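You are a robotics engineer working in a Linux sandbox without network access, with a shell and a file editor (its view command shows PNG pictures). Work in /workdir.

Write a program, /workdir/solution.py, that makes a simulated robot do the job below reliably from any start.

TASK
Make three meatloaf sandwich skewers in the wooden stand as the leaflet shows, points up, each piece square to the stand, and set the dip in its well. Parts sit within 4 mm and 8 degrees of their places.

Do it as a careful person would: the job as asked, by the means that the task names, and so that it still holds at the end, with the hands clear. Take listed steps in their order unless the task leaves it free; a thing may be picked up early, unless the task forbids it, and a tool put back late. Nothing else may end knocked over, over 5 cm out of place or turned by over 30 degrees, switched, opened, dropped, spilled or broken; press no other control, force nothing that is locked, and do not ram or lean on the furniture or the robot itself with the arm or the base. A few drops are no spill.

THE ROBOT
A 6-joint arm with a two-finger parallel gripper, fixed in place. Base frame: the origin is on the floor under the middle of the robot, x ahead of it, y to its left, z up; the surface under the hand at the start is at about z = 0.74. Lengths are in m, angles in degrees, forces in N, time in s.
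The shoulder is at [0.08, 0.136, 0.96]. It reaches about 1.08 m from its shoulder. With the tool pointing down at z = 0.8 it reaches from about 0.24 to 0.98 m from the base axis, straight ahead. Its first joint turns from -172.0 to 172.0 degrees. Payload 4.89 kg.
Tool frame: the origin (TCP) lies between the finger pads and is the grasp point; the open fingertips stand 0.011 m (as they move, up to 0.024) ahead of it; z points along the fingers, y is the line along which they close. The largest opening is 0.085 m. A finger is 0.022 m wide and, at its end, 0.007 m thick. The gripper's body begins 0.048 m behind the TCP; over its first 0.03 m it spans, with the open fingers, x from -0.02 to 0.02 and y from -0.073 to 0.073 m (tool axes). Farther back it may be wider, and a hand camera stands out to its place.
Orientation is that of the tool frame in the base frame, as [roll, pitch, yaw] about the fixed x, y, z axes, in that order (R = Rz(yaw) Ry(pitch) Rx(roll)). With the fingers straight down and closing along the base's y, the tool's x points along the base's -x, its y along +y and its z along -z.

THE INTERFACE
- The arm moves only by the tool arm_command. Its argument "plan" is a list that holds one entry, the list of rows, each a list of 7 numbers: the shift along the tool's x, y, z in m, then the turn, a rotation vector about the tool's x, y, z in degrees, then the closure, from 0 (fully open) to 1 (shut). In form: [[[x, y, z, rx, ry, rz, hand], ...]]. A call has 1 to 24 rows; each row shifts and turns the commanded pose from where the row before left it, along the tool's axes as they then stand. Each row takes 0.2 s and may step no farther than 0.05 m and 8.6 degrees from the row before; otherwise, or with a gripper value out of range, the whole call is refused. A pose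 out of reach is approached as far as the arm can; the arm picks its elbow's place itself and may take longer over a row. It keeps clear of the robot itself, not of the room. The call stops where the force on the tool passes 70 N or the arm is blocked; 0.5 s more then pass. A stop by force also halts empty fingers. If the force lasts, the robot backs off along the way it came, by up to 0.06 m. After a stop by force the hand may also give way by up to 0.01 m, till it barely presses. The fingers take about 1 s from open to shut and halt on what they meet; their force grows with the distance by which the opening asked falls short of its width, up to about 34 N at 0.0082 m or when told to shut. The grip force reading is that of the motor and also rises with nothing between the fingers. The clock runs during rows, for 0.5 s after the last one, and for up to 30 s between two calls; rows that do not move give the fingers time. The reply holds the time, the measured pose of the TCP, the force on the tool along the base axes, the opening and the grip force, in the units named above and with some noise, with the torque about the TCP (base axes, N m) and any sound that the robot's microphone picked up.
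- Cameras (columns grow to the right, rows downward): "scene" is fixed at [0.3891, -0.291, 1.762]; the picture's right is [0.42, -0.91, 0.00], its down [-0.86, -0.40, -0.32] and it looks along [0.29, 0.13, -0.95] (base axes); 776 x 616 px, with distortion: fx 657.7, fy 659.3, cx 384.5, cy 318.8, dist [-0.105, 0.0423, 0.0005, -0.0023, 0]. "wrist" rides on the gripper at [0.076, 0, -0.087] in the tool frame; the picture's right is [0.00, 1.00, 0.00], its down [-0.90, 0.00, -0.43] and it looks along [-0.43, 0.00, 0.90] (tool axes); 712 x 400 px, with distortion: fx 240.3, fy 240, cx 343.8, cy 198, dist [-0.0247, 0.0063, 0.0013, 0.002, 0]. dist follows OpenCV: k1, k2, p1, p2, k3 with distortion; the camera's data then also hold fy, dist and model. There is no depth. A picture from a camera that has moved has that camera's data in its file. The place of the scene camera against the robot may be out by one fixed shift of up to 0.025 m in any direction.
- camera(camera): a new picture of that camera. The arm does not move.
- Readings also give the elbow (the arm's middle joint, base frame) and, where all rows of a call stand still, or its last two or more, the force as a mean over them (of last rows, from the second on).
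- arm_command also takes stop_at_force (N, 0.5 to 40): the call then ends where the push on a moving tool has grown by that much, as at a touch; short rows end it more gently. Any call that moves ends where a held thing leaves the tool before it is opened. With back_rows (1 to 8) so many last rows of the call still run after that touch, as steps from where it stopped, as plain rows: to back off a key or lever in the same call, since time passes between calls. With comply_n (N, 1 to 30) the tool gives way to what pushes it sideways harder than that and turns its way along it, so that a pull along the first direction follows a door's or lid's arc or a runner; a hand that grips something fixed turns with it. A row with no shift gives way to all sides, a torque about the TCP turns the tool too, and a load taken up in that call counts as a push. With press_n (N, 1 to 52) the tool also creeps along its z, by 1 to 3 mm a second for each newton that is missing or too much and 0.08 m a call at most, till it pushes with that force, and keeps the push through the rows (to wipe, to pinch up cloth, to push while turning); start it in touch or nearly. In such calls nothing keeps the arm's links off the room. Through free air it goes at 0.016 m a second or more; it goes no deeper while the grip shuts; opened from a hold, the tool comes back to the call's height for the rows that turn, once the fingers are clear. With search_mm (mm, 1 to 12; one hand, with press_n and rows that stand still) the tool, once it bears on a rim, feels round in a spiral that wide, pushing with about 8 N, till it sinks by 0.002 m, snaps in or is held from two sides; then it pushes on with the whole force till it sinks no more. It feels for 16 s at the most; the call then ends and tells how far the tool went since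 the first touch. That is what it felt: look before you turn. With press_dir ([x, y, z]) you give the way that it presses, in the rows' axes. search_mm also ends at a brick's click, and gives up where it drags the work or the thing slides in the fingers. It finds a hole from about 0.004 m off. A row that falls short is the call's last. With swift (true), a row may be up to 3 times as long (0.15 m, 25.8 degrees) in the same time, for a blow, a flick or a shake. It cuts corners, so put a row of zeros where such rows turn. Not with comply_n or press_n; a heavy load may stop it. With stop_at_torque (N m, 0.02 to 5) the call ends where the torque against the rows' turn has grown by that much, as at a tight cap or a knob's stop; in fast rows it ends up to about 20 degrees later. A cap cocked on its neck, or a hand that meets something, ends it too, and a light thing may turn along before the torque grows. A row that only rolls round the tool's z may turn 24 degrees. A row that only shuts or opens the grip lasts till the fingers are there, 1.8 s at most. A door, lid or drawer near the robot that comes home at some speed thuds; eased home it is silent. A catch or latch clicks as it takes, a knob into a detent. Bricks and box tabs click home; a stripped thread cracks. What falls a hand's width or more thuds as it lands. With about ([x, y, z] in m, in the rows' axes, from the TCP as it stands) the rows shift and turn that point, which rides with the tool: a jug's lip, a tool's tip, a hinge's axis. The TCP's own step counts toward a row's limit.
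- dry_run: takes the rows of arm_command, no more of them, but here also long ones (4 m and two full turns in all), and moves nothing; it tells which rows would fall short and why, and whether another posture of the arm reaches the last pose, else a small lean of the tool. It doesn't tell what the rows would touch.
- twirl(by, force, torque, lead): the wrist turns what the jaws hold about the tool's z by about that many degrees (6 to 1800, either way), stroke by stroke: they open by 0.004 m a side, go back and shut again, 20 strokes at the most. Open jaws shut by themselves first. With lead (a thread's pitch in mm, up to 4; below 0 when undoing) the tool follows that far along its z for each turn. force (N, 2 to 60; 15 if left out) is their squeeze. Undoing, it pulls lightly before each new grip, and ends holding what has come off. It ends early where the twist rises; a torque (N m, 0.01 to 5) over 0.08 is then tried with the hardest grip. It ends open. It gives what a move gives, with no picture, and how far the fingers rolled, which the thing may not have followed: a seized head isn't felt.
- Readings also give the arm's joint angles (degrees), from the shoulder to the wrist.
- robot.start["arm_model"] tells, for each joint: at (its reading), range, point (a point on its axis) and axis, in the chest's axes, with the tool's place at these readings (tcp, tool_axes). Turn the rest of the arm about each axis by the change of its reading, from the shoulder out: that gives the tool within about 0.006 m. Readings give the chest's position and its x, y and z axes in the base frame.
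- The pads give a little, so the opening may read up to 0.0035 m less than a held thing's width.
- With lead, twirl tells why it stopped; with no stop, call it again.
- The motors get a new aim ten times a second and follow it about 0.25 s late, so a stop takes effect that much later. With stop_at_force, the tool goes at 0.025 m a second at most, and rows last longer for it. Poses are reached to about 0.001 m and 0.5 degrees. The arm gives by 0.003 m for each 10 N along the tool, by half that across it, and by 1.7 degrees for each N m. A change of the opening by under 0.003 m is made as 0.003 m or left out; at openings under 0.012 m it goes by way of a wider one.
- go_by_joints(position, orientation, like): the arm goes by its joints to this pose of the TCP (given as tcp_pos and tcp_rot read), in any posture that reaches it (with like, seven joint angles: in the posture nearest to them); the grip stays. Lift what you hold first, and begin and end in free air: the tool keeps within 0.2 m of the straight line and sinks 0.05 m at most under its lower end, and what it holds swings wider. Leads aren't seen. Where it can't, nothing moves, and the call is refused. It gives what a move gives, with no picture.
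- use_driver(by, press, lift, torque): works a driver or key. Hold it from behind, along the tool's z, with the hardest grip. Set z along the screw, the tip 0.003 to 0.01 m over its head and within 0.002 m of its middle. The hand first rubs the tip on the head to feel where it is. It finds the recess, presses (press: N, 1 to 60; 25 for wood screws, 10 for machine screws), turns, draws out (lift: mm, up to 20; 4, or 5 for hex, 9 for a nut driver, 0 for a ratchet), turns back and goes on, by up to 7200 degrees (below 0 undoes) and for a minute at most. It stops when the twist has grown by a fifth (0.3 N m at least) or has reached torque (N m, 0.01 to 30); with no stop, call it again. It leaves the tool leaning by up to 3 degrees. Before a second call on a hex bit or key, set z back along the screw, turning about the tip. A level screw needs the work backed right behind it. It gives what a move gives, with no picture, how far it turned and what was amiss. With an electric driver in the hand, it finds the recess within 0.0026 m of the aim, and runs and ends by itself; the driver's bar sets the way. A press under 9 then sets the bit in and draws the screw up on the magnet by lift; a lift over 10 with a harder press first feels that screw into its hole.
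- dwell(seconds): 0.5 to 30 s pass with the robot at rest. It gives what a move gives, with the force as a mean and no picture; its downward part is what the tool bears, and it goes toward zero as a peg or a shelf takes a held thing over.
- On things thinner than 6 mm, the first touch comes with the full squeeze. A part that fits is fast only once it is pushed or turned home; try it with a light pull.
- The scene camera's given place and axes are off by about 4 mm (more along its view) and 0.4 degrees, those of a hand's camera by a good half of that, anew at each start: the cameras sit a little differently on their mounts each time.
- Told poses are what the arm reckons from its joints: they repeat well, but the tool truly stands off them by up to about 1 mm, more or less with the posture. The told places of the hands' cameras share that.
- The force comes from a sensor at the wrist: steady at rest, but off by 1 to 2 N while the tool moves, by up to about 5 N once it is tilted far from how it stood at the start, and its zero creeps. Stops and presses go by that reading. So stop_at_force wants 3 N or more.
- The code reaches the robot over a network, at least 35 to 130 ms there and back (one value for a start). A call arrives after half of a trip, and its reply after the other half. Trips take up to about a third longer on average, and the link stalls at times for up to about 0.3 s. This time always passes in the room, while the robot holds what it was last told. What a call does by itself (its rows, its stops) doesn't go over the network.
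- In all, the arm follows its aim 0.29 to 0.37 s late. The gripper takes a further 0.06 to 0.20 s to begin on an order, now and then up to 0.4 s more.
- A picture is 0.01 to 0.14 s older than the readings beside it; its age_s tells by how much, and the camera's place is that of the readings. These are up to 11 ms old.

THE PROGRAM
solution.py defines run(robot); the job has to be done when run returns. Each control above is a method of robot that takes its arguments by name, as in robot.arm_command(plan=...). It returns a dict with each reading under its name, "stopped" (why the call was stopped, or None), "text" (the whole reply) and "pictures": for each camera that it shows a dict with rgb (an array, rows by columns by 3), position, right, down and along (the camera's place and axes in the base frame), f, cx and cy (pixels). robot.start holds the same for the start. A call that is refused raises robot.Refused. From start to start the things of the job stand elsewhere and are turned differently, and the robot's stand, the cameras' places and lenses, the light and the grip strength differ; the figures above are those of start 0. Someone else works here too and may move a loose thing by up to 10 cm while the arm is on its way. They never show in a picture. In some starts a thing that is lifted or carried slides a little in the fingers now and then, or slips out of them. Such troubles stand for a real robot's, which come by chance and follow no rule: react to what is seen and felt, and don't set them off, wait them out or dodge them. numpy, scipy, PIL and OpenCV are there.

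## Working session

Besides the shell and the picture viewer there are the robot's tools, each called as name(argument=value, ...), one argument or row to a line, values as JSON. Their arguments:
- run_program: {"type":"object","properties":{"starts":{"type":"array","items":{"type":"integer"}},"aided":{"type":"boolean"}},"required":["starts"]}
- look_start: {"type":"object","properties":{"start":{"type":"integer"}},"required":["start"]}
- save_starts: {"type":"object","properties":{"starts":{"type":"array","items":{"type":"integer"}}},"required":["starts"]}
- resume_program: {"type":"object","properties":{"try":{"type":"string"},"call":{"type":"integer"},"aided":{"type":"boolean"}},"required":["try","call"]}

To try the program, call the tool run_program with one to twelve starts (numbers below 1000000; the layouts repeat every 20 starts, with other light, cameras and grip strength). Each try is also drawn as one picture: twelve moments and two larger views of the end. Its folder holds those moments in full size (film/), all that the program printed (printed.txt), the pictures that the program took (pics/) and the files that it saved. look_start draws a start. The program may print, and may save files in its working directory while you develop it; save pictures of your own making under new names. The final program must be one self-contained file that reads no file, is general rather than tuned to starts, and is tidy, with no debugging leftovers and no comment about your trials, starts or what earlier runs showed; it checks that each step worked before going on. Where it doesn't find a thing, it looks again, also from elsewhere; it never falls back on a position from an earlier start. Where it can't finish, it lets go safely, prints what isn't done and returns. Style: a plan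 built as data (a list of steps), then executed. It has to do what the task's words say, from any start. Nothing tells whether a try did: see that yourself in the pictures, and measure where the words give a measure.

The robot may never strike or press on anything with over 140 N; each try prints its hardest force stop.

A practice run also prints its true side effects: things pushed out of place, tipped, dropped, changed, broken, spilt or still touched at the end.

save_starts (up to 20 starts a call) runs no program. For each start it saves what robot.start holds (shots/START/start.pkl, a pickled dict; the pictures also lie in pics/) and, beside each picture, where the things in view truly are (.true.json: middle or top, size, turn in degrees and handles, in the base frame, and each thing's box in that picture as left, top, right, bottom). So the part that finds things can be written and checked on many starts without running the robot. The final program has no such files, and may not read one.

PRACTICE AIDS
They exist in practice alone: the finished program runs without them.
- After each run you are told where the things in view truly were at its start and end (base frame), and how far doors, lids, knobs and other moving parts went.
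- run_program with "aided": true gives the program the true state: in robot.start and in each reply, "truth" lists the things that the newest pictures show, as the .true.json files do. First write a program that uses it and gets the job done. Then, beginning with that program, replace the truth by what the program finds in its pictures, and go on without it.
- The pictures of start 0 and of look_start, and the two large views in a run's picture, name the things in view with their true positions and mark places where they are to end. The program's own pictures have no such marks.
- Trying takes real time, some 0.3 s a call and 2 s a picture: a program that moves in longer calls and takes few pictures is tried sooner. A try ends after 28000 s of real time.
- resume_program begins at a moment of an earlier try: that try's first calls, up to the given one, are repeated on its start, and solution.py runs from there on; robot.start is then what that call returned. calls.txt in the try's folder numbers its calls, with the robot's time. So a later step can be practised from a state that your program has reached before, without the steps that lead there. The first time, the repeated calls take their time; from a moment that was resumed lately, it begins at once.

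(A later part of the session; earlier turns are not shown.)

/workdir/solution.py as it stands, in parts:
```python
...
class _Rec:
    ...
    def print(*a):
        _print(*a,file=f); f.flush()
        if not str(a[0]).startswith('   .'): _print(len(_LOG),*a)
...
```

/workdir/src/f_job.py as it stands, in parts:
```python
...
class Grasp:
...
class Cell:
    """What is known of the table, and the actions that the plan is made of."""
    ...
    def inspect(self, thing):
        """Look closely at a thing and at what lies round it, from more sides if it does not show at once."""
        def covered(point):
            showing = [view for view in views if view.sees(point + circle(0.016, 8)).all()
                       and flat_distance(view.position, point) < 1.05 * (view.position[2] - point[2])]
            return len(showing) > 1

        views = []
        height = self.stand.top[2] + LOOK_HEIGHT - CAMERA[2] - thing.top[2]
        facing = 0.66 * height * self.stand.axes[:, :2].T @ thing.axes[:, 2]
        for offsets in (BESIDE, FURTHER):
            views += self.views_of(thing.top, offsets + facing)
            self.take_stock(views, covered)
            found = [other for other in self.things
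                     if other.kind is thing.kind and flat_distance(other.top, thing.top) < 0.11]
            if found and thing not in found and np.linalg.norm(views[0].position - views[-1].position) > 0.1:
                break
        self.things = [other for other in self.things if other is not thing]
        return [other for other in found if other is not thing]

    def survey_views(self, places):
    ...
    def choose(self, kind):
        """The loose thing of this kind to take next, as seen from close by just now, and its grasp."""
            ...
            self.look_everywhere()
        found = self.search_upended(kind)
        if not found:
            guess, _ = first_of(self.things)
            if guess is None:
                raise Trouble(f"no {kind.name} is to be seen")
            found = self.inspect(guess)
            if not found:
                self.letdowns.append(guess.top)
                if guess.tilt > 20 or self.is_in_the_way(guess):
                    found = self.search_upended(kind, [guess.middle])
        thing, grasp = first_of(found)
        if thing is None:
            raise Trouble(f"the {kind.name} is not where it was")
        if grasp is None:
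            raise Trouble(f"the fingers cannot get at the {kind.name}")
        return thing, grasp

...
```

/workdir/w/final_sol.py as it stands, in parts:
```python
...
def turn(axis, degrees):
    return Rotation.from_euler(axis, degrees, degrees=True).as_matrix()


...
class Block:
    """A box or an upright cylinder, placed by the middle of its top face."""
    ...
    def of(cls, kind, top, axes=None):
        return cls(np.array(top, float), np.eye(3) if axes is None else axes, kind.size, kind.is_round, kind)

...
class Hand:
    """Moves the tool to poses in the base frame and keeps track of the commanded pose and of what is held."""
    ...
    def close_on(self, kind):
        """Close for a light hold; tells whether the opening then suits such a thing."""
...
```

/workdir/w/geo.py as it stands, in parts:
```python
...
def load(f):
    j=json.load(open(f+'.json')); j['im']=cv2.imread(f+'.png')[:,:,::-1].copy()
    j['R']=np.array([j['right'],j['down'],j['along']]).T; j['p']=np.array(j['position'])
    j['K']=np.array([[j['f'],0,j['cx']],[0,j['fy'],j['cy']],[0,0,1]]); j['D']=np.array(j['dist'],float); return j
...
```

```bash
cd /workdir && python3 - <<'E'
def sub(p,old,new):
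    s=open(p).read(); assert s.count(old)==1,(p,old,s.count(old)); open(p,'w').write(s.replace(old,new))
F='src/f_job.py'
sub(F,'''        self.things = [other for other in self.things if other is not thing]
        return [other for other in found if other is not thing]
''','''        return [other for other in found if other is not thing]
''')
sub(F,'''                self.letdowns.append(guess.top)
''','''                self.letdowns.append(guess.top)
                self.things = [other for other in self.things if other is not guess]
''')
E
sh w/build.sh; python3 w/final.py && cp w/final_sol.py solution.py && cp w/final_sol.py w/final_v8.py && cp -r src w/src_v8 && diff w/final_v7.py solution.py | grep "^>" | cut -c1-130
cat > w/t_smoke.py <<'E'
import sys; sys.path.insert(0,'w')
import numpy as np, final_sol as S
class R:
    start={'tcp_pos':[0.5,0,1],'tcp_rot':[180,0,180]}; Refused=KeyError
    def __init__(s,f): s.f=f; s.log=[]
    def arm_command(s,plan,**k):
        o=(1-plan[0][0][6])*0.085; s.log.append(round(o*1000,2)); return dict(s.start,stopped=None,width=max(o,0.0441),finger_force=s.f(o),force=[0,0,0])
for kind,f in ((S.TOAST,lambda o:3.0),(S.TOAST,lambda o:max(0,(0.0428-o)*4000)),(S.TOMATO,lambda o:1.0),(S.SKEWER,lambda o:30.)):
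    r=R(f); h=S.Hand(r,list); h.strength=40; print(kind.name,h.close_on(kind),r.log)
c=S.Cell(R(lambda o:0)); c.stand=S.Block(np.array([0.66,-0.1,0.776]),np.eye(3),S.STAND_SIZE)
c.board=S.Block(np.array([0.66,-0.1,0.752]),np.eye(3),np.array([0.34,0.7,0.012]))
ghost=S.Block.of(S.TOAST,[0.656,-0.07,0.82],S.turn('y',-50)); real=S.Block.of(S.TOAST,[0.55,0.1,0.766])
c.things=[ghost,real]; c.unfound=99; c.best_grasp=lambda t:S.Grasp(0,0,0,0.005,0); c.search_upended=lambda *a:[]
c.inspect=lambda t:[] if t is ghost else [t]
for i in range(3):
    try: print(c.choose(S.TOAST)[0].top)
    except S.Trouble as e: print(e,len(c.things)); c.things.append(ghost)
E
python3 w/t_smoke.py
```

```text
undefined []
unused def run
2240 lines; over 120: 0 ; over 130: 0 max 120
>     grip: float             # opening for a hold that leaves no dent
>     ease: float = 0.0       # how much wider that opening is for a hand twice as strong as the weakest
> TOAST = Kind("toast", 0.046, 0.014, False, 6, 0.0434, ((0.11, -0.34), (0.38, -0.64)), 0.0005)
> MEATLOAF = Kind("meatloaf", 0.045, 0.016, False, 3, 0.0425, ((0.20, -0.12), (0.42, -0.36)), 0.0006)
> CHEESE = Kind("cheese", 0.047, 0.010, False, 1, 0.0450, ((0.18, -0.80), (0.26, -1.60)), 0.0005)
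> TOMATO = Kind("tomato", 0.046, 0.010, True, 1, 0.0441, ((0.55, -0.12), (1.20, -0.54)))
> CUCUMBER = Kind("cucumber", 0.044, 0.010, True, 1, 0.0420, ((-0.07, -0.30), (-0.14, -0.55)))
> DIP = Kind("dip", 0.0446, 0.038, True, 1, 0.0425)
> SKEWER = Kind("skewer", 0.0042, 0.105, True, 3, 0.0, slant=52.0)
>         lightest = kind.grip + 2 * kind.ease * (1 - WEAKEST / self.strength)
>         for grip in lightest - 0.0005 * np.arange(1 if kind.is_round else 5):
>             if not kind.is_round:
>                 self.set_opening(grip + 0.0042)     # centres a square first; the jaws make no smaller changes
>             self.set_opening(grip)
>         self.letdowns = []                              # places where a close look did not show what was expected
>         def is_speared(piece):
>             shafts = (np.linspace(self.stack_top(place), at_height(self.stack_top(place), self.point_z), 40)
>                       for place in self.shafts)
>             return any(piece.distance(shaft).min() < -0.004 for shaft in shafts)
> 
>         pieces = find_foods(views, self.board, self.stand, self.cast, wanted, self.missing())
>         self.things += [piece for piece in pieces if not is_speared(piece)]
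>         height = self.stand.top[2] + LOOK_HEIGHT - CAMERA[2] - thing.top[2]
>         facing = 0.66 * height * self.stand.axes[:, :2].T @ thing.axes[:, 2]
>         def rank(pair):
>             thing, grasp = pair
>             letdowns = sum(np.linalg.norm(thing.top - place) < 0.015 for place in self.letdowns)
>             return -(letdowns // 2), self.is_in_the_way(thing), grasp.merit if grasp else -1
> 
>             return max(pairs, key=rank, default=(None, None))
>             if not found:
>                 self.letdowns.append(guess.top)
>                 self.things = [other for other in self.things if other is not guess]
>                 if guess.tilt > 20 or self.is_in_the_way(guess):
>                     found = self.search_upended(kind, [guess.middle])
toast True [48.15, 43.95, 43.95]
toast True [48.15, 43.95, 43.95, 47.65, 43.45, 43.45, 47.15, 42.95, 42.95, 46.65, 42.45, 42.45, 46.15, 41.95, 41.95]
tomato True [44.1, 44.1]
skewer False [0.0, 0.0]
the toast is not where it was 1
the toast is not where it was 1
[0.55  0.1   0.766]
```

run_program(
  starts=[133,134,135,136,137,138,139,140,141,142,143,144],
)

```text
start 133: the program ran to its end; ended at 990 s after 793 calls; force stops 0; side effects: none; picture: runs/037_start133/film.png
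truly, at the start (base frame, m): dip pot middle [0.501, -0.387, 0.771], turned -3.0 degrees; toast square middle [0.537, 0.017, 0.759], turned -172.0 degrees; toast square middle [0.592, 0.149, 0.758], turned -86.0 degrees; steel skewer middle [0.76, -0.131, 0.804], turned -90.0 degrees; meatloaf square middle [0.522, -0.202, 0.76], turned 69.0 degrees; tomato slice middle [0.792, -0.579, 0.745], turned -175.0 degrees; toast square middle [0.666, 0.026, 0.759], turned -9.0 degrees; toast square middle [0.805, 0.12, 0.757], turned -5.0 degrees; steel skewer middle [0.76, -0.176, 0.804], turned -90.0 degrees; meatloaf square middle [0.577, -0.436, 0.76], turned 65.0 degrees; cheese square middle [0.759, -0.301, 0.757], turned -7.0 degrees; toast square middle [0.762, -0.024, 0.759], turned 67.0 degrees; toast square middle [0.553, -0.051, 0.759], turned 93.0 degrees; steel skewer middle [0.76, -0.221, 0.804], turned -90.0 degrees; meatloaf square middle [0.659, -0.428, 0.76], turned 24.0 degrees; cucumber slice middle [0.591, -0.644, 0.745], turned 133.0 degrees
truly, at the end (base frame, m): dip pot middle [0.66, -0.312, 0.775], turned 79.0 degrees; toast square middle [0.66, -0.093, 0.823], turned 180.0 degrees; toast square middle [0.66, -0.236, 0.823], turned -90.0 degrees; steel skewer middle [0.66, -0.092, 0.808], turned -90.0 degrees; meatloaf square middle [0.659, -0.092, 0.798], turned 0.0 degrees; tomato slice middle [0.661, -0.092, 0.811], turned -114.0 degrees; toast square middle [0.66, -0.166, 0.783], turned -92.0 degrees; toast square middle [0.66, -0.093, 0.783], turned -91.0 degrees; steel skewer middle [0.66, -0.164, 0.808], turned -90.0 degrees; meatloaf square middle [0.659, -0.237, 0.798], turned 0.0 degrees; cheese square middle [0.66, -0.164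, 0.811], turned -90.0 degrees; toast square middle [0.66, -0.237, 0.783], turned 0.0 degrees; toast square middle [0.66, -0.165, 0.823], turned 180.0 degrees; steel skewer middle [0.66, -0.236, 0.808], turned -89.0 degrees; meatloaf square middle [0.659, -0.164, 0.798], turned 90.0 degrees; cucumber slice middle [0.66, -0.236, 0.811], turned 56.0 degrees
thread cucumber on skewer 3 as layer 3: the fingers did not close on the cucumber
The three skewers and the dip are in the stand.

start 134: the program ran to its end; ended at 1224 s after 938 calls; force stops 0; side effects: none; picture: runs/037_start134/film.png
truly, at the start (base frame, m): dip pot middle [0.434, -0.205, 0.771], turned 28.0 degrees; toast square middle [0.563, 0.189, 0.759], turned 168.0 degrees; toast square middle [0.495, 0.22, 0.759], turned -8.0 degrees; steel skewer middle [0.66, 0.018, 0.804], turned -90.0 degrees; meatloaf square middle [0.391, -0.367, 0.76], turned 119.0 degrees; tomato slice middle [0.563, -0.41, 0.755], turned 161.0 degrees; toast square middle [0.663, 0.163, 0.759], turned 158.0 degrees; toast square middle [0.552, 0.302, 0.757], turned -5.0 degrees; steel skewer middle [0.66, -0.027, 0.804], turned -90.0 degrees; meatloaf square middle [0.545, -0.273, 0.76], turned -84.0 degrees; cheese square middle [0.617, -0.294, 0.757], turned -67.0 degrees; toast square middle [0.699, 0.244, 0.759], turned 91.0 degrees; toast square middle [0.633, 0.245, 0.759], turned -94.0 degrees; steel skewer middle [0.66, -0.072, 0.804], turned -90.0 degrees; meatloaf square middle [0.658, -0.443, 0.748], turned 31.0 degrees; cucumber slice middle [0.48, -0.383, 0.757], turned 88.0 degrees
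truly, at the end (base frame, m): dip pot middle [0.56, -0.164, 0.775], turned -49.0 degrees; toast square middle [0.56, 0.057, 0.823], turned 90.0 degrees; toast square middle [0.56, -0.089, 0.783], turned -90.0 degrees; steel skewer middle [0.56, 0.056, 0.808], turned -90.0 degrees; meatloaf square middle [0.56, -0.015, 0.798], turned -180.0 degrees; tomato slice middle [0.559, 0.056, 0.811], turned 98.0 degrees; toast square middle [0.56, -0.086, 0.823], turned 180.0 degrees; toast square middle [0.56, -0.014, 0.823], turned 0.0 degrees; steel skewer middle [0.56, -0.016, 0.808], turned -90.0 degrees; meatloaf square middle [0.561, 0.058, 0.798], turned 0.0 degrees; cheese square middle [0.56, -0.015, 0.811], turned 0.0 degrees; toast square middle [0.561, 0.056, 0.783], turned -180.0 degrees; toast square middle [0.559, -0.015, 0.783], turned 180.0 degrees; steel skewer middle [0.56, -0.088, 0.808], turned -90.0 degrees; meatloaf square middle [0.561, -0.087, 0.798], turned -90.0 degrees; cucumber slice middle [0.56, -0.087, 0.811], turned 15.0 degrees
thread meatloaf on skewer 3 as layer 2: the meatloaf slipped out of the fingers
thread tomato on skewer 1 as layer 3: the tomato slipped out of the fingers
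thread toast on skewer 2 as layer 4: the toast is not where it was
The three skewers and the dip are in the stand.

start 135: the program ran to its end; ended at 889 s after 705 calls; force stops 0; side effects: none; picture: runs/037_start135/film.png
truly, at the start (base frame, m): dip pot middle [0.675, -0.525, 0.765], turned -91.0 degrees; toast square middle [0.748, 0.155, 0.759], turned 165.0 degrees; toast square middle [0.699, -0.025, 0.759], turned -110.0 degrees; steel skewer middle [0.71, -0.082, 0.804], turned -90.0 degrees; meatloaf square middle [0.611, -0.407, 0.76], turned -67.0 degrees; tomato slice middle [0.526, -0.579, 0.745], turned -96.0 degrees; toast square middle [0.499, -0.065, 0.759], turned -70.0 degrees; toast square middle [0.595, 0.145, 0.759], turned -85.0 degrees; steel skewer middle [0.71, -0.127, 0.804], turned -90.0 degrees; meatloaf square middle [0.444, -0.5, 0.76], turned 77.0 degrees; cheese square middle [0.745, -0.465, 0.757], turned -66.0 degrees; toast square middle [0.524, 0.112, 0.759], turned 57.0 degrees; toast square middle [0.725, 0.065, 0.759], turned -87.0 degrees; steel skewer middle [0.71, -0.172, 0.804], turned -90.0 degrees; meatloaf square middle [0.727, -0.234, 0.76], turned 83.0 degrees; cucumber slice middle [0.522, -0.493, 0.757], turned 31.0 degrees
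truly, at the end (base frame, m): dip pot middle [0.61, -0.263, 0.775], turned -16.0 degrees; toast square middle [0.61, -0.186, 0.783], turned 91.0 degrees; toast square middle [0.61, -0.187, 0.823], turned 180.0 degrees; steel skewer middle [0.609, -0.044, 0.808], turned -90.0 degrees; meatloaf square middle [0.61, -0.115, 0.798], turned 0.0 degrees; tomato slice middle [0.61, -0.043, 0.811], turned 176.0 degrees; toast square middle [0.61, -0.043, 0.823], turned 0.0 degrees; toast square middle [0.61, -0.115, 0.783], turned 0.0 degrees; steel skewer middle [0.609, -0.116, 0.808], turned -89.0 degrees; meatloaf square middle [0.61, -0.043, 0.798], turned 0.0 degrees; cheese square middle [0.61, -0.115, 0.811], turned 0.0 degrees; toast square middle [0.609, -0.115, 0.823], turned 0.0 degrees; toast square middle [0.61, -0.043, 0.783], turned 0.0 degrees; steel skewer middle [0.609, -0.188, 0.808], turned -90.0 degrees; meatloaf square middle [0.61, -0.187, 0.798], turned 90.0 degrees; cucumber slice middle [0.61, -0.187, 0.811], turned -51.0 degrees
The three skewers and the dip are in the stand.

start 136: the program ran to its end; ended at 913 s after 714 calls; force stops 0; side effects: none; picture: runs/037_start136/film.png
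truly, at the start (base frame, m): dip pot middle [0.534, -0.279, 0.771], turned -19.0 degrees; toast square middle [0.588, 0.138, 0.759], turned -173.0 degrees; toast square middle [0.571, -0.008, 0.759], turned -179.0 degrees; steel skewer middle [0.76, -0.031, 0.804], turned -90.0 degrees; meatloaf square middle [0.783, -0.486, 0.748], turned 80.0 degrees; tomato slice middle [0.671, -0.484, 0.745], turned 54.0 degrees; toast square middle [0.772, 0.037, 0.759], turned 78.0 degrees; toast square middle [0.662, 0.181, 0.759], turned 91.0 degrees; steel skewer middle [0.76, -0.076, 0.804], turned -90.0 degrees; meatloaf square middle [0.581, -0.484, 0.754], turned -25.0 degrees; cheese square middle [0.745, -0.265, 0.757], turned -168.0 degrees; toast square middle [0.697, 0.092, 0.759], turned 128.0 degrees; toast square middle [0.786, 0.197, 0.759], turned 158.0 degrees; steel skewer middle [0.76, -0.121, 0.804], turned -90.0 degrees; meatloaf square middle [0.663, -0.341, 0.76], turned -93.0 degrees; cucumber slice middle [0.491, -0.426, 0.757], turned -66.0 degrees
truly, at the end (base frame, m): dip pot middle [0.659, -0.212, 0.775], turned 56.0 degrees; toast square middle [0.66, -0.137, 0.783], turned -90.0 degrees; toast square middle [0.66, 0.007, 0.783], turned -90.0 degrees; steel skewer middle [0.66, 0.007, 0.808], turned -90.0 degrees; meatloaf square middle [0.66, -0.138, 0.798], turned 90.0 degrees; tomato slice middle [0.66, 0.007, 0.811], turned 75.0 degrees; toast square middle [0.66, 0.007, 0.823], turned 0.0 degrees; toast square middle [0.66, -0.065, 0.783], turned -180.0 degrees; steel skewer middle [0.66, -0.065, 0.808], turned -90.0 degrees; meatloaf square middle [0.66, -0.065, 0.798], turned -90.0 degrees; cheese square middle [0.66, -0.065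, 0.811], turned -90.0 degrees; toast square middle [0.659, -0.137, 0.823], turned -180.0 degrees; toast square middle [0.659, -0.064, 0.823], turned 90.0 degrees; steel skewer middle [0.659, -0.138, 0.808], turned -90.0 degrees; meatloaf square middle [0.66, 0.007, 0.798], turned 180.0 degrees; cucumber slice middle [0.66, -0.137, 0.811], turned -147.0 degrees
The three skewers and the dip are in the stand.

start 137: the program ran to its end; ended at 1235 s after 947 calls; force stops 0; side effects: none; picture: runs/037_start137/film.png
truly, at the start (base frame, m): dip pot middle [0.765, -0.326, 0.771], turned 84.0 degrees; toast square middle [0.578, -0.054, 0.759], turned 84.0 degrees; toast square middle [0.786, 0.104, 0.759], turned 85.0 degrees; steel skewer middle [0.76, -0.082, 0.804], turned -90.0 degrees; meatloaf square middle [0.753, -0.416, 0.76], turned 29.0 degrees; tomato slice middle [0.603, -0.503, 0.757], turned 140.0 degrees; toast square middle [0.535, 0.097, 0.759], turned -51.0 degrees; toast square middle [0.679, 0.166, 0.759], turned 120.0 degrees; steel skewer middle [0.76, -0.127, 0.804], turned -90.0 degrees; meatloaf square middle [0.505, -0.162, 0.76], turned 54.0 degrees; cheese square middle [0.665, -0.421, 0.757], turned 9.0 degrees; toast square middle [0.743, -0.014, 0.759], turned 74.0 degrees; toast square middle [0.806, 0.176, 0.757], turned -44.0 degrees; steel skewer middle [0.76, -0.172, 0.804], turned -90.0 degrees; meatloaf square middle [0.736, -0.55, 0.748], turned -174.0 degrees; cucumber slice middle [0.494, -0.292, 0.757], turned 104.0 degrees
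truly, at the end (base frame, m): dip pot middle [0.659, -0.263, 0.775], turned 171.0 degrees; toast square middle [0.66, -0.115, 0.783], turned -1.0 degrees; toast square middle [0.66, -0.044, 0.783], turned 1.0 degrees; steel skewer middle [0.66, -0.043, 0.808], turned -90.0 degrees; meatloaf square middle [0.66, -0.115, 0.798], turned 90.0 degrees; tomato slice middle [0.659, -0.044, 0.811], turned 53.0 degrees; toast square middle [0.661, -0.187, 0.823], turned 0.0 degrees; toast square middle [0.66, -0.043, 0.823], turned 180.0 degrees; steel skewer middle [0.659, -0.116, 0.808], turned -91.0 degrees; meatloaf square middle [0.66, -0.187, 0.798], turned 0.0 degrees; cheese square middle [0.66, -0.116, 0.811], turned 90.0 degrees; toast square middle [0.659, -0.187, 0.783], turned -1.0 degrees; toast square middle [0.66, -0.118, 0.823], turned -90.0 degrees; steel skewer middle [0.661, -0.186, 0.808], turned -90.0 degrees; meatloaf square middle [0.661, -0.044, 0.798], turned -90.0 degrees; cucumber slice middle [0.66, -0.187, 0.811], turned 178.0 degrees
thread tomato on skewer 1 as layer 3: the piece did not go over the skewer's point
free the hand: the tomato slipped out of the fingers
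thread cucumber on skewer 3 as layer 3: the cucumber slipped out of the fingers
thread cucumber on skewer 3 as layer 3: the cucumber slipped out of the fingers
thread cucumber on skewer 3 as layer 3: the cucumber slipped out of the fingers
thread cucumber on skewer 3 as layer 3: the cucumber slipped out of the fingers
The three skewers and the dip are in the stand.

start 138: the program ran to its end; ended at 1007 s after 801 calls; force stops 0; side effects: none; picture: runs/037_start138/film.png
truly, at the start (base frame, m): dip pot middle [0.552, -0.31, 0.771], turned -99.0 degrees; toast square middle [0.661, 0.0, 0.759], turned -111.0 degrees; toast square middle [0.587, 0.154, 0.756], turned -118.0 degrees; steel skewer middle [0.81, -0.131, 0.804], turned -90.0 degrees; meatloaf square middle [0.542, -0.467, 0.76], turned 11.0 degrees; tomato slice middle [0.687, -0.445, 0.757], turned 25.0 degrees; toast square middle [0.62, -0.093, 0.759], turned 132.0 degrees; toast square middle [0.686, 0.148, 0.758], turned 24.0 degrees; steel skewer middle [0.81, -0.176, 0.804], turned -90.0 degrees; meatloaf square middle [0.801, -0.284, 0.76], turned -135.0 degrees; cheese square middle [0.811, -0.446, 0.757], turned -3.0 degrees; toast square middle [0.786, 0.119, 0.759], turned -121.0 degrees; toast square middle [0.815, -0.064, 0.759], turned 177.0 degrees; steel skewer middle [0.81, -0.221, 0.804], turned -90.0 degrees; meatloaf square middle [0.592, -0.24, 0.76], turned -158.0 degrees; cucumber slice middle [0.815, -0.629, 0.745], turned -109.0 degrees
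truly, at the end (base frame, m): dip pot middle [0.709, -0.312, 0.775], turned -18.0 degrees; toast square middle [0.71, -0.094, 0.783], turned 179.0 degrees; toast square middle [0.71, -0.166, 0.783], turned -180.0 degrees; steel skewer middle [0.71, -0.094, 0.808], turned -90.0 degrees; meatloaf square middle [0.71, -0.093, 0.798], turned 90.0 degrees; tomato slice middle [0.71, -0.093, 0.811], turned 102.0 degrees; toast square middle [0.709, -0.093, 0.823], turned -180.0 degrees; toast square middle [0.71, -0.236, 0.823], turned 0.0 degrees; steel skewer middle [0.71, -0.165, 0.808], turned -90.0 degrees; meatloaf square middle [0.711, -0.237, 0.798], turned -180.0 degrees; cheese square middle [0.71, -0.164, 0.811], turned -90.0 degrees; toast square middle [0.711, -0.237, 0.783], turned -180.0 degrees; toast square middle [0.71, -0.164, 0.823], turned -180.0 degrees; steel skewer middle [0.71, -0.237, 0.808], turned -90.0 degrees; meatloaf square middle [0.71, -0.165, 0.798], turned -90.0 degrees; cucumber slice middle [0.71, -0.238, 0.811], turned 176.0 degrees
thread toast on skewer 1 as layer 1: the toast slipped out of the fingers
The three skewers and the dip are in the stand.

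start 139: the program ran to its end; ended at 932 s after 735 calls; force stops 0; side effects: none; picture: runs/037_start139/film.png
truly, at the start (base frame, m): dip pot middle [0.847, -0.429, 0.771], turned -63.0 degrees; toast square middle [0.721, 0.255, 0.756], turned 99.0 degrees; toast square middle [0.623, 0.216, 0.759], turned -137.0 degrees; steel skewer middle [0.81, -0.031, 0.804], turned -90.0 degrees; meatloaf square middle [0.797, -0.196, 0.76], turned 48.0 degrees; tomato slice middle [0.812, -0.319, 0.757], turned -13.0 degrees; toast square middle [0.741, 0.182, 0.759], turned 56.0 degrees; toast square middle [0.806, 0.089, 0.759], turned 71.0 degrees; steel skewer middle [0.81, -0.076, 0.804], turned -90.0 degrees; meatloaf square middle [0.739, -0.495, 0.748], turned 63.0 degrees; cheese square middle [0.646, -0.499, 0.745], turned 92.0 degrees; toast square middle [0.597, 0.043, 0.759], turned 34.0 degrees; toast square middle [0.834, 0.235, 0.759], turned 53.0 degrees; steel skewer middle [0.81, -0.121, 0.804], turned -90.0 degrees; meatloaf square middle [0.567, -0.113, 0.76], turned -67.0 degrees; cucumber slice middle [0.562, -0.397, 0.757], turned 110.0 degrees
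truly, at the end (base frame, m): dip pot middle [0.71, -0.213, 0.775], turned -148.0 degrees; toast square middle [0.709, -0.136, 0.823], turned 90.0 degrees; toast square middle [0.71, -0.064, 0.823], turned -90.0 degrees; steel skewer middle [0.71, 0.007, 0.808], turned -90.0 degrees; meatloaf square middle [0.71, -0.065, 0.798], turned 90.0 degrees; tomato slice middle [0.71, 0.007, 0.811], turned -99.0 degrees; toast square middle [0.71, 0.008, 0.783], turned 0.0 degrees; toast square middle [0.71, -0.065, 0.783], turned 0.0 degrees; steel skewer middle [0.709, -0.065, 0.808], turned -90.0 degrees; meatloaf square middle [0.709, -0.136, 0.798], turned 1.0 degrees; cheese square middle [0.71, -0.065, 0.811], turned 180.0 degrees; toast square middle [0.71, -0.136, 0.783], turned 90.0 degrees; toast square middle [0.71, 0.008, 0.823], turned 0.0 degrees; steel skewer middle [0.709, -0.137, 0.808], turned -90.0 degrees; meatloaf square middle [0.711, 0.008, 0.798], turned 0.0 degrees; cucumber slice middle [0.709, -0.136, 0.811], turned -163.0 degrees
thread cucumber on skewer 3 as layer 3: the cucumber is not where it was
The three skewers and the dip are in the stand.

start 140: the program ran to its end; ended at 917 s after 734 calls; force stops 0; side effects: none; picture: runs/037_start140/film.png
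truly, at the start (base frame, m): dip pot middle [0.753, -0.241, 0.771], turned 58.0 degrees; toast square middle [0.554, -0.021, 0.759], turned 154.0 degrees; toast square middle [0.564, 0.123, 0.759], turned 98.0 degrees; steel skewer middle [0.76, -0.031, 0.804], turned -90.0 degrees; meatloaf square middle [0.567, -0.383, 0.76], turned 43.0 degrees; tomato slice middle [0.501, -0.298, 0.757], turned -113.0 degrees; toast square middle [0.778, 0.036, 0.759], turned -39.0 degrees; toast square middle [0.68, 0.237, 0.759], turned -94.0 degrees; steel skewer middle [0.76, -0.076, 0.804], turned -90.0 degrees; meatloaf square middle [0.564, -0.106, 0.76], turned 68.0 degrees; cheese square middle [0.778, -0.449, 0.757], turned -13.0 degrees; toast square middle [0.648, 0.132, 0.759], turned 5.0 degrees; toast square middle [0.775, 0.201, 0.759], turned -30.0 degrees; steel skewer middle [0.76, -0.121, 0.804], turned -90.0 degrees; meatloaf square middle [0.668, -0.494, 0.748], turned 48.0 degrees; cucumber slice middle [0.707, -0.318, 0.757], turned -122.0 degrees
truly, at the end (base frame, m): dip pot middle [0.66, -0.212, 0.775], turned -26.0 degrees; toast square middle [0.66, 0.008, 0.823], turned 90.0 degrees; toast square middle [0.66, -0.136, 0.783], turned -179.0 degrees; steel skewer middle [0.66, 0.008, 0.808], turned -90.0 degrees; meatloaf square middle [0.66, -0.137, 0.798], turned 90.0 degrees; tomato slice middle [0.659, 0.007, 0.811], turned 162.0 degrees; toast square middle [0.66, -0.136, 0.823], turned -90.0 degrees; toast square middle [0.66, -0.065, 0.783], turned 180.0 degrees; steel skewer middle [0.659, -0.064, 0.808], turned -91.0 degrees; meatloaf square middle [0.66, 0.008, 0.798], turned 0.0 degrees; cheese square middle [0.66, -0.064, 0.811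], turned -90.0 degrees; toast square middle [0.661, 0.007, 0.783], turned 90.0 degrees; toast square middle [0.66, -0.065, 0.823], turned -90.0 degrees; steel skewer middle [0.659, -0.137, 0.808], turned -90.0 degrees; meatloaf square middle [0.66, -0.065, 0.798], turned 0.0 degrees; cucumber slice middle [0.66, -0.139, 0.811], turned -37.0 degrees
thread cucumber on skewer 3 as layer 3: the hold on the cucumber is too weak to carry it
The three skewers and the dip are in the stand.

start 141: the program ran to its end; ended at 1047 s after 812 calls; force stops 0; side effects: none; picture: runs/037_start141/film.png
truly, at the start (base frame, m): dip pot middle [0.527, -0.193, 0.771], turned 61.0 degrees; toast square middle [0.761, 0.02, 0.759], turned 96.0 degrees; toast square middle [0.552, 0.237, 0.759], turned 91.0 degrees; steel skewer middle [0.76, -0.031, 0.804], turned -90.0 degrees; meatloaf square middle [0.496, -0.352, 0.76], turned 91.0 degrees; tomato slice middle [0.683, -0.413, 0.757], turned 7.0 degrees; toast square middle [0.549, 0.036, 0.759], turned -150.0 degrees; toast square middle [0.639, 0.256, 0.756], turned 152.0 degrees; steel skewer middle [0.76, -0.076, 0.804], turned -90.0 degrees; meatloaf square middle [0.79, -0.487, 0.748], turned -8.0 degrees; cheese square middle [0.598, -0.503, 0.745], turned -85.0 degrees; toast square middle [0.807, 0.159, 0.757], turned 132.0 degrees; toast square middle [0.728, 0.221, 0.759], turned 155.0 degrees; steel skewer middle [0.76, -0.121, 0.804], turned -90.0 degrees; meatloaf square middle [0.784, -0.378, 0.76], turned 145.0 degrees; cucumber slice middle [0.51, -0.459, 0.755], turned -114.0 degrees
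truly, at the end (base frame, m): dip pot middle [0.66, -0.213, 0.775], turned 141.0 degrees; toast square middle [0.66, -0.136, 0.823], turned 90.0 degrees; toast square middle [0.66, 0.007, 0.783], turned -180.0 degrees; steel skewer middle [0.66, 0.007, 0.808], turned -90.0 degrees; meatloaf square middle [0.66, 0.008, 0.798], turned 180.0 degrees; tomato slice middle [0.66, 0.008, 0.811], turned -69.0 degrees; toast square middle [0.66, -0.137, 0.783], turned -91.0 degrees; toast square middle [0.659, 0.008, 0.823], turned 90.0 degrees; steel skewer middle [0.66, -0.065, 0.808], turned -90.0 degrees; meatloaf square middle [0.66, -0.136, 0.798], turned 1.0 degrees; cheese square middle [0.66, -0.064, 0.811], turned 0.0 degrees; toast square middle [0.661, -0.065, 0.823], turned 180.0 degrees; toast square middle [0.66, -0.064, 0.783], turned 89.0 degrees; steel skewer middle [0.66, -0.137, 0.808], turned -90.0 degrees; meatloaf square middle [0.66, -0.064, 0.798], turned 90.0 degrees; cucumber slice middle [0.66, -0.137, 0.811], turned -103.0 degrees
thread toast on skewer 3 as layer 1: the toast is not where it was
thread tomato on skewer 1 as layer 3: the hold on the tomato is too weak to carry it
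The three skewers and the dip are in the stand.

start 142: the program ran to its end; ended at 1025 s after 805 calls; force stops 0; side effects: none; picture: runs/037_start142/film.png
truly, at the start (base frame, m): dip pot middle [0.546, -0.591, 0.759], turned 45.0 degrees; toast square middle [0.557, 0.005, 0.759], turned 98.0 degrees; toast square middle [0.503, -0.121, 0.759], turned -21.0 degrees; steel skewer middle [0.71, -0.132, 0.804], turned -90.0 degrees; meatloaf square middle [0.515, -0.319, 0.76], turned 112.0 degrees; tomato slice middle [0.641, -0.656, 0.745], turned -159.0 degrees; toast square middle [0.67, 0.026, 0.759], turned 107.0 degrees; toast square middle [0.582, 0.071, 0.759], turned 100.0 degrees; steel skewer middle [0.71, -0.177, 0.804], turned -90.0 degrees; meatloaf square middle [0.588, -0.448, 0.76], turned 25.0 degrees; cheese square middle [0.744, -0.513, 0.757], turned -84.0 degrees; toast square middle [0.492, 0.087, 0.759], turned 6.0 degrees; toast square middle [0.636, 0.148, 0.758], turned -112.0 degrees; steel skewer middle [0.71, -0.222, 0.804], turned -90.0 degrees; meatloaf square middle [0.446, -0.515, 0.76], turned -57.0 degrees; cucumber slice middle [0.534, -0.522, 0.757], turned -175.0 degrees
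truly, at the end (base frame, m): dip pot middle [0.609, -0.313, 0.775], turned 126.0 degrees; toast square middle [0.61, -0.237, 0.783], turned 180.0 degrees; toast square middle [0.61, -0.165, 0.823], turned -90.0 degrees; steel skewer middle [0.61, -0.093, 0.808], turned -91.0 degrees; meatloaf square middle [0.61, -0.093, 0.798], turned -180.0 degrees; tomato slice middle [0.61, -0.093, 0.811], turned 106.0 degrees; toast square middle [0.611, -0.093, 0.823], turned -180.0 degrees; toast square middle [0.609, -0.166, 0.783], turned 180.0 degrees; steel skewer middle [0.61, -0.165, 0.808], turned -91.0 degrees; meatloaf square middle [0.611, -0.165, 0.798], turned 90.0 degrees; cheese square middle [0.611, -0.164, 0.811], turned 0.0 degrees; toast square middle [0.611, -0.093, 0.783], turned 89.0 degrees; toast square middle [0.61, -0.237, 0.823], turned 180.0 degrees; steel skewer middle [0.61, -0.237, 0.808], turned -89.0 degrees; meatloaf square middle [0.61, -0.237, 0.798], turned 0.0 degrees; cucumber slice middle [0.61, -0.236, 0.811], turned 111.0 degrees
thread tomato on skewer 1 as layer 3: the tomato is not where it was
The three skewers and the dip are in the stand.

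start 143: the program ran to its end; ended at 1088 s after 862 calls; force stops 0; side effects: none; picture: runs/037_start143/film.png
truly, at the start (base frame, m): dip pot middle [0.462, -0.287, 0.771], turned -169.0 degrees; toast square middle [0.511, -0.01, 0.759], turned 78.0 degrees; toast square middle [0.501, 0.199, 0.758], turned 33.0 degrees; steel skewer middle [0.71, -0.082, 0.804], turned -90.0 degrees; meatloaf square middle [0.454, -0.376, 0.76], turned 43.0 degrees; tomato slice middle [0.527, -0.406, 0.757], turned -75.0 degrees; toast square middle [0.695, -0.005, 0.759], turned 165.0 degrees; toast square middle [0.597, 0.114, 0.759], turned -127.0 degrees; steel skewer middle [0.71, -0.127, 0.804], turned -90.0 degrees; meatloaf square middle [0.722, -0.498, 0.76], turned -44.0 degrees; cheese square middle [0.499, -0.52, 0.753], turned -141.0 degrees; toast square middle [0.715, 0.194, 0.759], turned 164.0 degrees; toast square middle [0.76, 0.103, 0.756], turned -83.0 degrees; steel skewer middle [0.71, -0.172, 0.804], turned -90.0 degrees; meatloaf square middle [0.498, -0.183, 0.76], turned 27.0 degrees; cucumber slice middle [0.59, -0.565, 0.745], turned -140.0 degrees
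truly, at the end (base frame, m): dip pot middle [0.61, -0.264, 0.775], turned -88.0 degrees; toast square middle [0.609, -0.115, 0.783], turned 0.0 degrees; toast square middle [0.61, -0.115, 0.823], turned 90.0 degrees; steel skewer middle [0.609, -0.044, 0.808], turned -89.0 degrees; meatloaf square middle [0.61, -0.188, 0.798], turned 90.0 degrees; tomato slice middle [0.61, -0.043, 0.811], turned 4.0 degrees; toast square middle [0.61, -0.187, 0.783], turned 90.0 degrees; toast square middle [0.61, -0.188, 0.823], turned 90.0 degrees; steel skewer middle [0.61, -0.115, 0.808], turned -90.0 degrees; meatloaf square middle [0.609, -0.115, 0.798], turned -90.0 degrees; cheese square middle [0.611, -0.115, 0.811], turned -90.0 degrees; toast square middle [0.61, -0.043, 0.823], turned 91.0 degrees; toast square middle [0.61, -0.043, 0.783], turned 0.0 degrees; steel skewer middle [0.61, -0.187, 0.808], turned -80.0 degrees; meatloaf square middle [0.61, -0.043, 0.798], turned 90.0 degrees; cucumber slice middle [0.61, -0.187, 0.811], turned -55.0 degrees
thread meatloaf on skewer 3 as layer 2: the meatloaf slipped out of the fingers
thread toast on skewer 3 as layer 4: the toast slipped out of the fingers
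The three skewers and the dip are in the stand.

start 144: the program ran to its end; ended at 915 s after 724 calls; force stops 0; side effects: none; picture: runs/037_start144/film.png
truly, at the start (base frame, m): dip pot middle [0.465, -0.169, 0.771], turned -136.0 degrees; toast square middle [0.467, 0.184, 0.759], turned 10.0 degrees; toast square middle [0.436, 0.265, 0.759], turned 63.0 degrees; steel skewer middle [0.66, 0.018, 0.804], turned -90.0 degrees; meatloaf square middle [0.426, -0.094, 0.76], turned 67.0 degrees; tomato slice middle [0.576, -0.413, 0.754], turned 71.0 degrees; toast square middle [0.598, 0.138, 0.759], turned 68.0 degrees; toast square middle [0.55, 0.288, 0.759], turned -167.0 degrees; steel skewer middle [0.66, -0.027, 0.804], turned -90.0 degrees; meatloaf square middle [0.449, -0.392, 0.76], turned 178.0 degrees; cheese square middle [0.675, -0.398, 0.757], turned -41.0 degrees; toast square middle [0.458, 0.083, 0.759], turned -36.0 degrees; toast square middle [0.673, 0.176, 0.759], turned 57.0 degrees; steel skewer middle [0.66, -0.072, 0.804], turned -90.0 degrees; meatloaf square middle [0.678, -0.216, 0.76], turned 90.0 degrees; cucumber slice middle [0.474, -0.26, 0.757], turned -135.0 degrees
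truly, at the end (base frame, m): dip pot middle [0.56, -0.163, 0.775], turned -62.0 degrees; toast square middle [0.56, 0.057, 0.783], turned 90.0 degrees; toast square middle [0.56, -0.086, 0.783], turned -1.0 degrees; steel skewer middle [0.56, 0.057, 0.808], turned -91.0 degrees; meatloaf square middle [0.561, -0.087, 0.798], turned 0.0 degrees; tomato slice middle [0.56, 0.058, 0.811], turned 93.0 degrees; toast square middle [0.561, -0.086, 0.823], turned 90.0 degrees; toast square middle [0.56, -0.014, 0.783], turned -91.0 degrees; steel skewer middle [0.56, -0.015, 0.808], turned -89.0 degrees; meatloaf square middle [0.56, -0.016, 0.798], turned 90.0 degrees; cheese square middle [0.559, -0.015, 0.811], turned -90.0 degrees; toast square middle [0.56, -0.014, 0.823], turned -90.0 degrees; toast square middle [0.56, 0.057, 0.823], turned 0.0 degrees; steel skewer middle [0.56, -0.087, 0.808], turned -90.0 degrees; meatloaf square middle [0.56, 0.057, 0.798], turned 0.0 degrees; cucumber slice middle [0.56, -0.087, 0.811], turned 144.0 degrees
The three skewers and the dip are in the stand.
```

View /workdir/runs/037_start137/film.png

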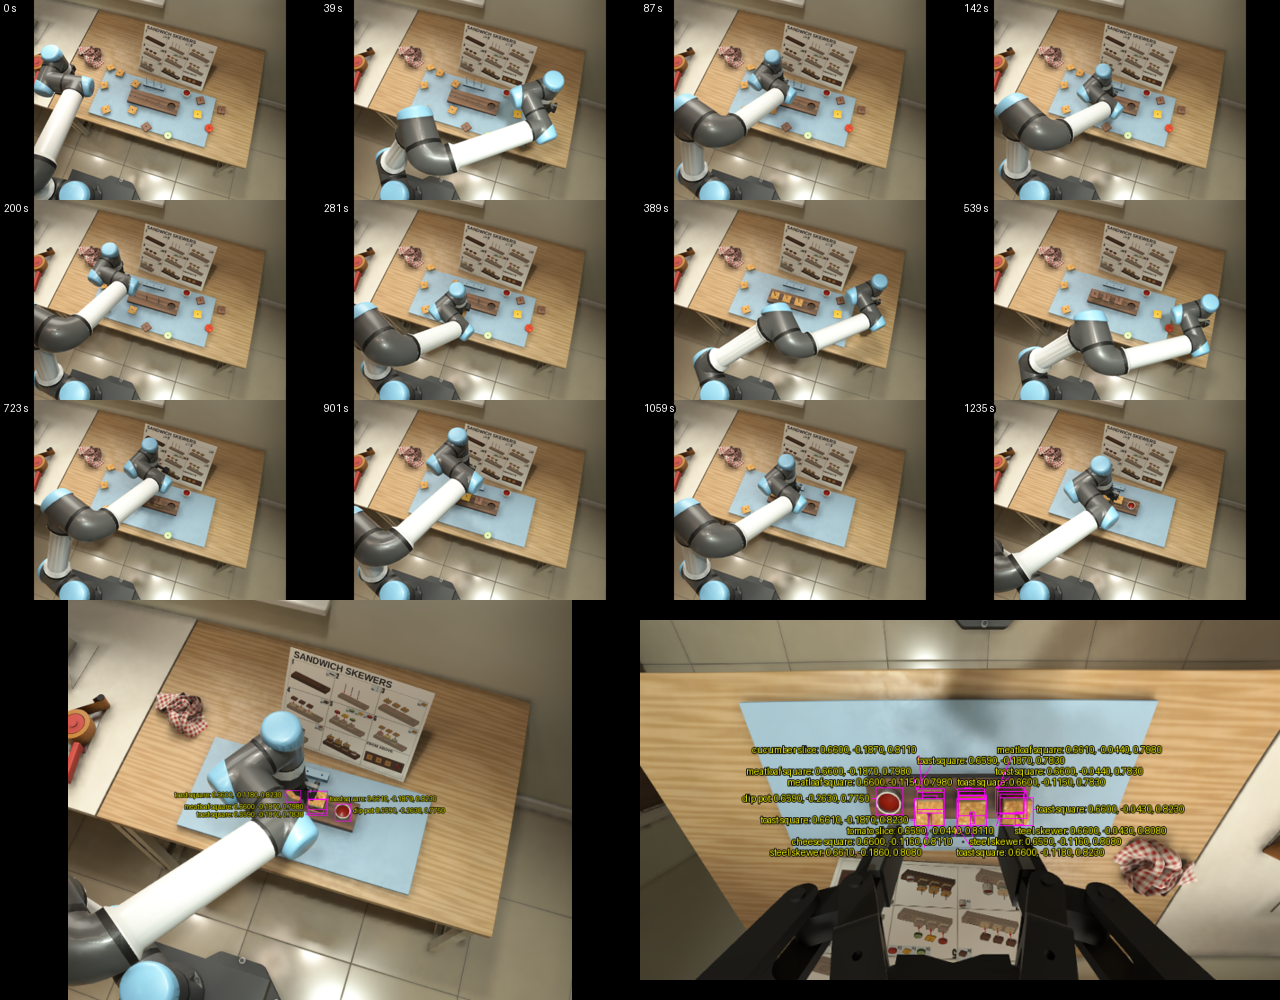

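```bash
cd /workdir && python3 - <<'E'
import cv2,glob,numpy as np,json
r='037_start137'
fs=sorted(glob.glob(f'runs/{r}/pics/*_wrist.png'),key=lambda f:int(f.split('/')[-1].split('_')[0]))
P=[np.array(json.load(open(f[:-3]+'json'))['position']) for f in fs]
# pictures just before each survey
st=[i for i in range(1,len(fs)) if P[i][2]>1.1 and P[i-1][2]<1.1]
print([fs[i].split('/')[-1] for i in st])
rows=[]
for i in st[-5:]:
    ims=[]
    for k in range(i-6,i):
        im=cv2.imread(fs[k])[110:330,220:470].copy()
        cv2.putText(im,fs[k].split('/')[-1][:3]+' z%.3f'%P[k][2],(5,20),0,0.6,(0,0,255),2); ims.append(im)
    rows.append(np.hstack(ims))
cv2.imwrite('w/m0.png',np.vstack(rows))
E
grep -h "grip cucumber\|grip tomato" runs/02[4-6]*/full.txt runs/03[14]*/full.txt | awk '{printf "%s %s:%s | ", substr($4,1,1),$5,$7}'
```

```text
['029_wrist.png', '514_wrist.png', '644_wrist.png', '684_wrist.png', '724_wrist.png', '764_wrist.png']
t 44.1:1.2 | c 42.0:3.6 | t 44.1:0.4 | c 42.0:2.9 | t 44.1:0.6 | c 42.0:4.2 | t 44.1:1.5 | c 42.0:5.3 | t 44.1:1.3 | c 42.0:4.4 | t 44.1:1.1 | c 42.0:1.5 | t 44.1:1.9 | c 42.0:6.7 | t 44.1:1.4 | c 42.0:5.2 | t 44.1:0.6 | t 44.1:1.0 | c 42.0:1.1 | t 44.1:1.3 | t 44.1:1.8 | t 44.1:1.3 | c 42.0:4.3 | t 44.1:2.0 | c 42.0:5.4 | t 44.1:1.6 | t 44.1:1.4 | c 42.0:4.8 | t 44.1:0.9 | c 42.0:3.1 | t 44.1:1.3 | c 42.0:2.5 | t 44.1:1.2 | c 42.0:4.8 | t 44.1:0.1 | t 44.1:1.0 | c 42.0:3.8 | t 44.1:0.7 | c 42.0:2.8 | c 42.0:2.1 | t 44.1:0.9 | c 42.0:1.7 | t 44.1:0.9 | c 42.0:2.2 | t 44.1:1.2 | t 44.1:1.0 | t 44.1:1.0 | c 42.0:3.0 | t 44.1:1.2 | c 42.0:1.3 | t 44.1:1.0 | c 42.0:2.1 | t 44.1:1.3 | c 42.0:3.0 | t 44.1:1.5 | t 44.1:1.3 | c 42.0:2.9 | t 44.1:1.5 | t 44.1:1.3 | c 42.0:1.4 | t 44.1:1.2 | t 44.1:1.3 | c 42.0:4.8 | t 44.1:1.4 | c 42.0:2.9 | t 44.1:0.9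 | c 42.0:1.6 | t 44.1:1.2 | t 44.1:1.1 | c 42.0:1.3 | t 44.1:1.1 | c 42.0:2.4 | t 44.1:1.5 | c 42.0:0.7 | c 42.0:0.0 | c 42.0:3.1 | c 42.0:1.4 | t 44.1:1.2 | t 44.1:1.3 | c 42.0:4.4 | t 44.1:1.2 | c 42.0:3.3 | t 44.1:0.8 | t 44.1:1.5 | c 42.0:1.3 | 
```

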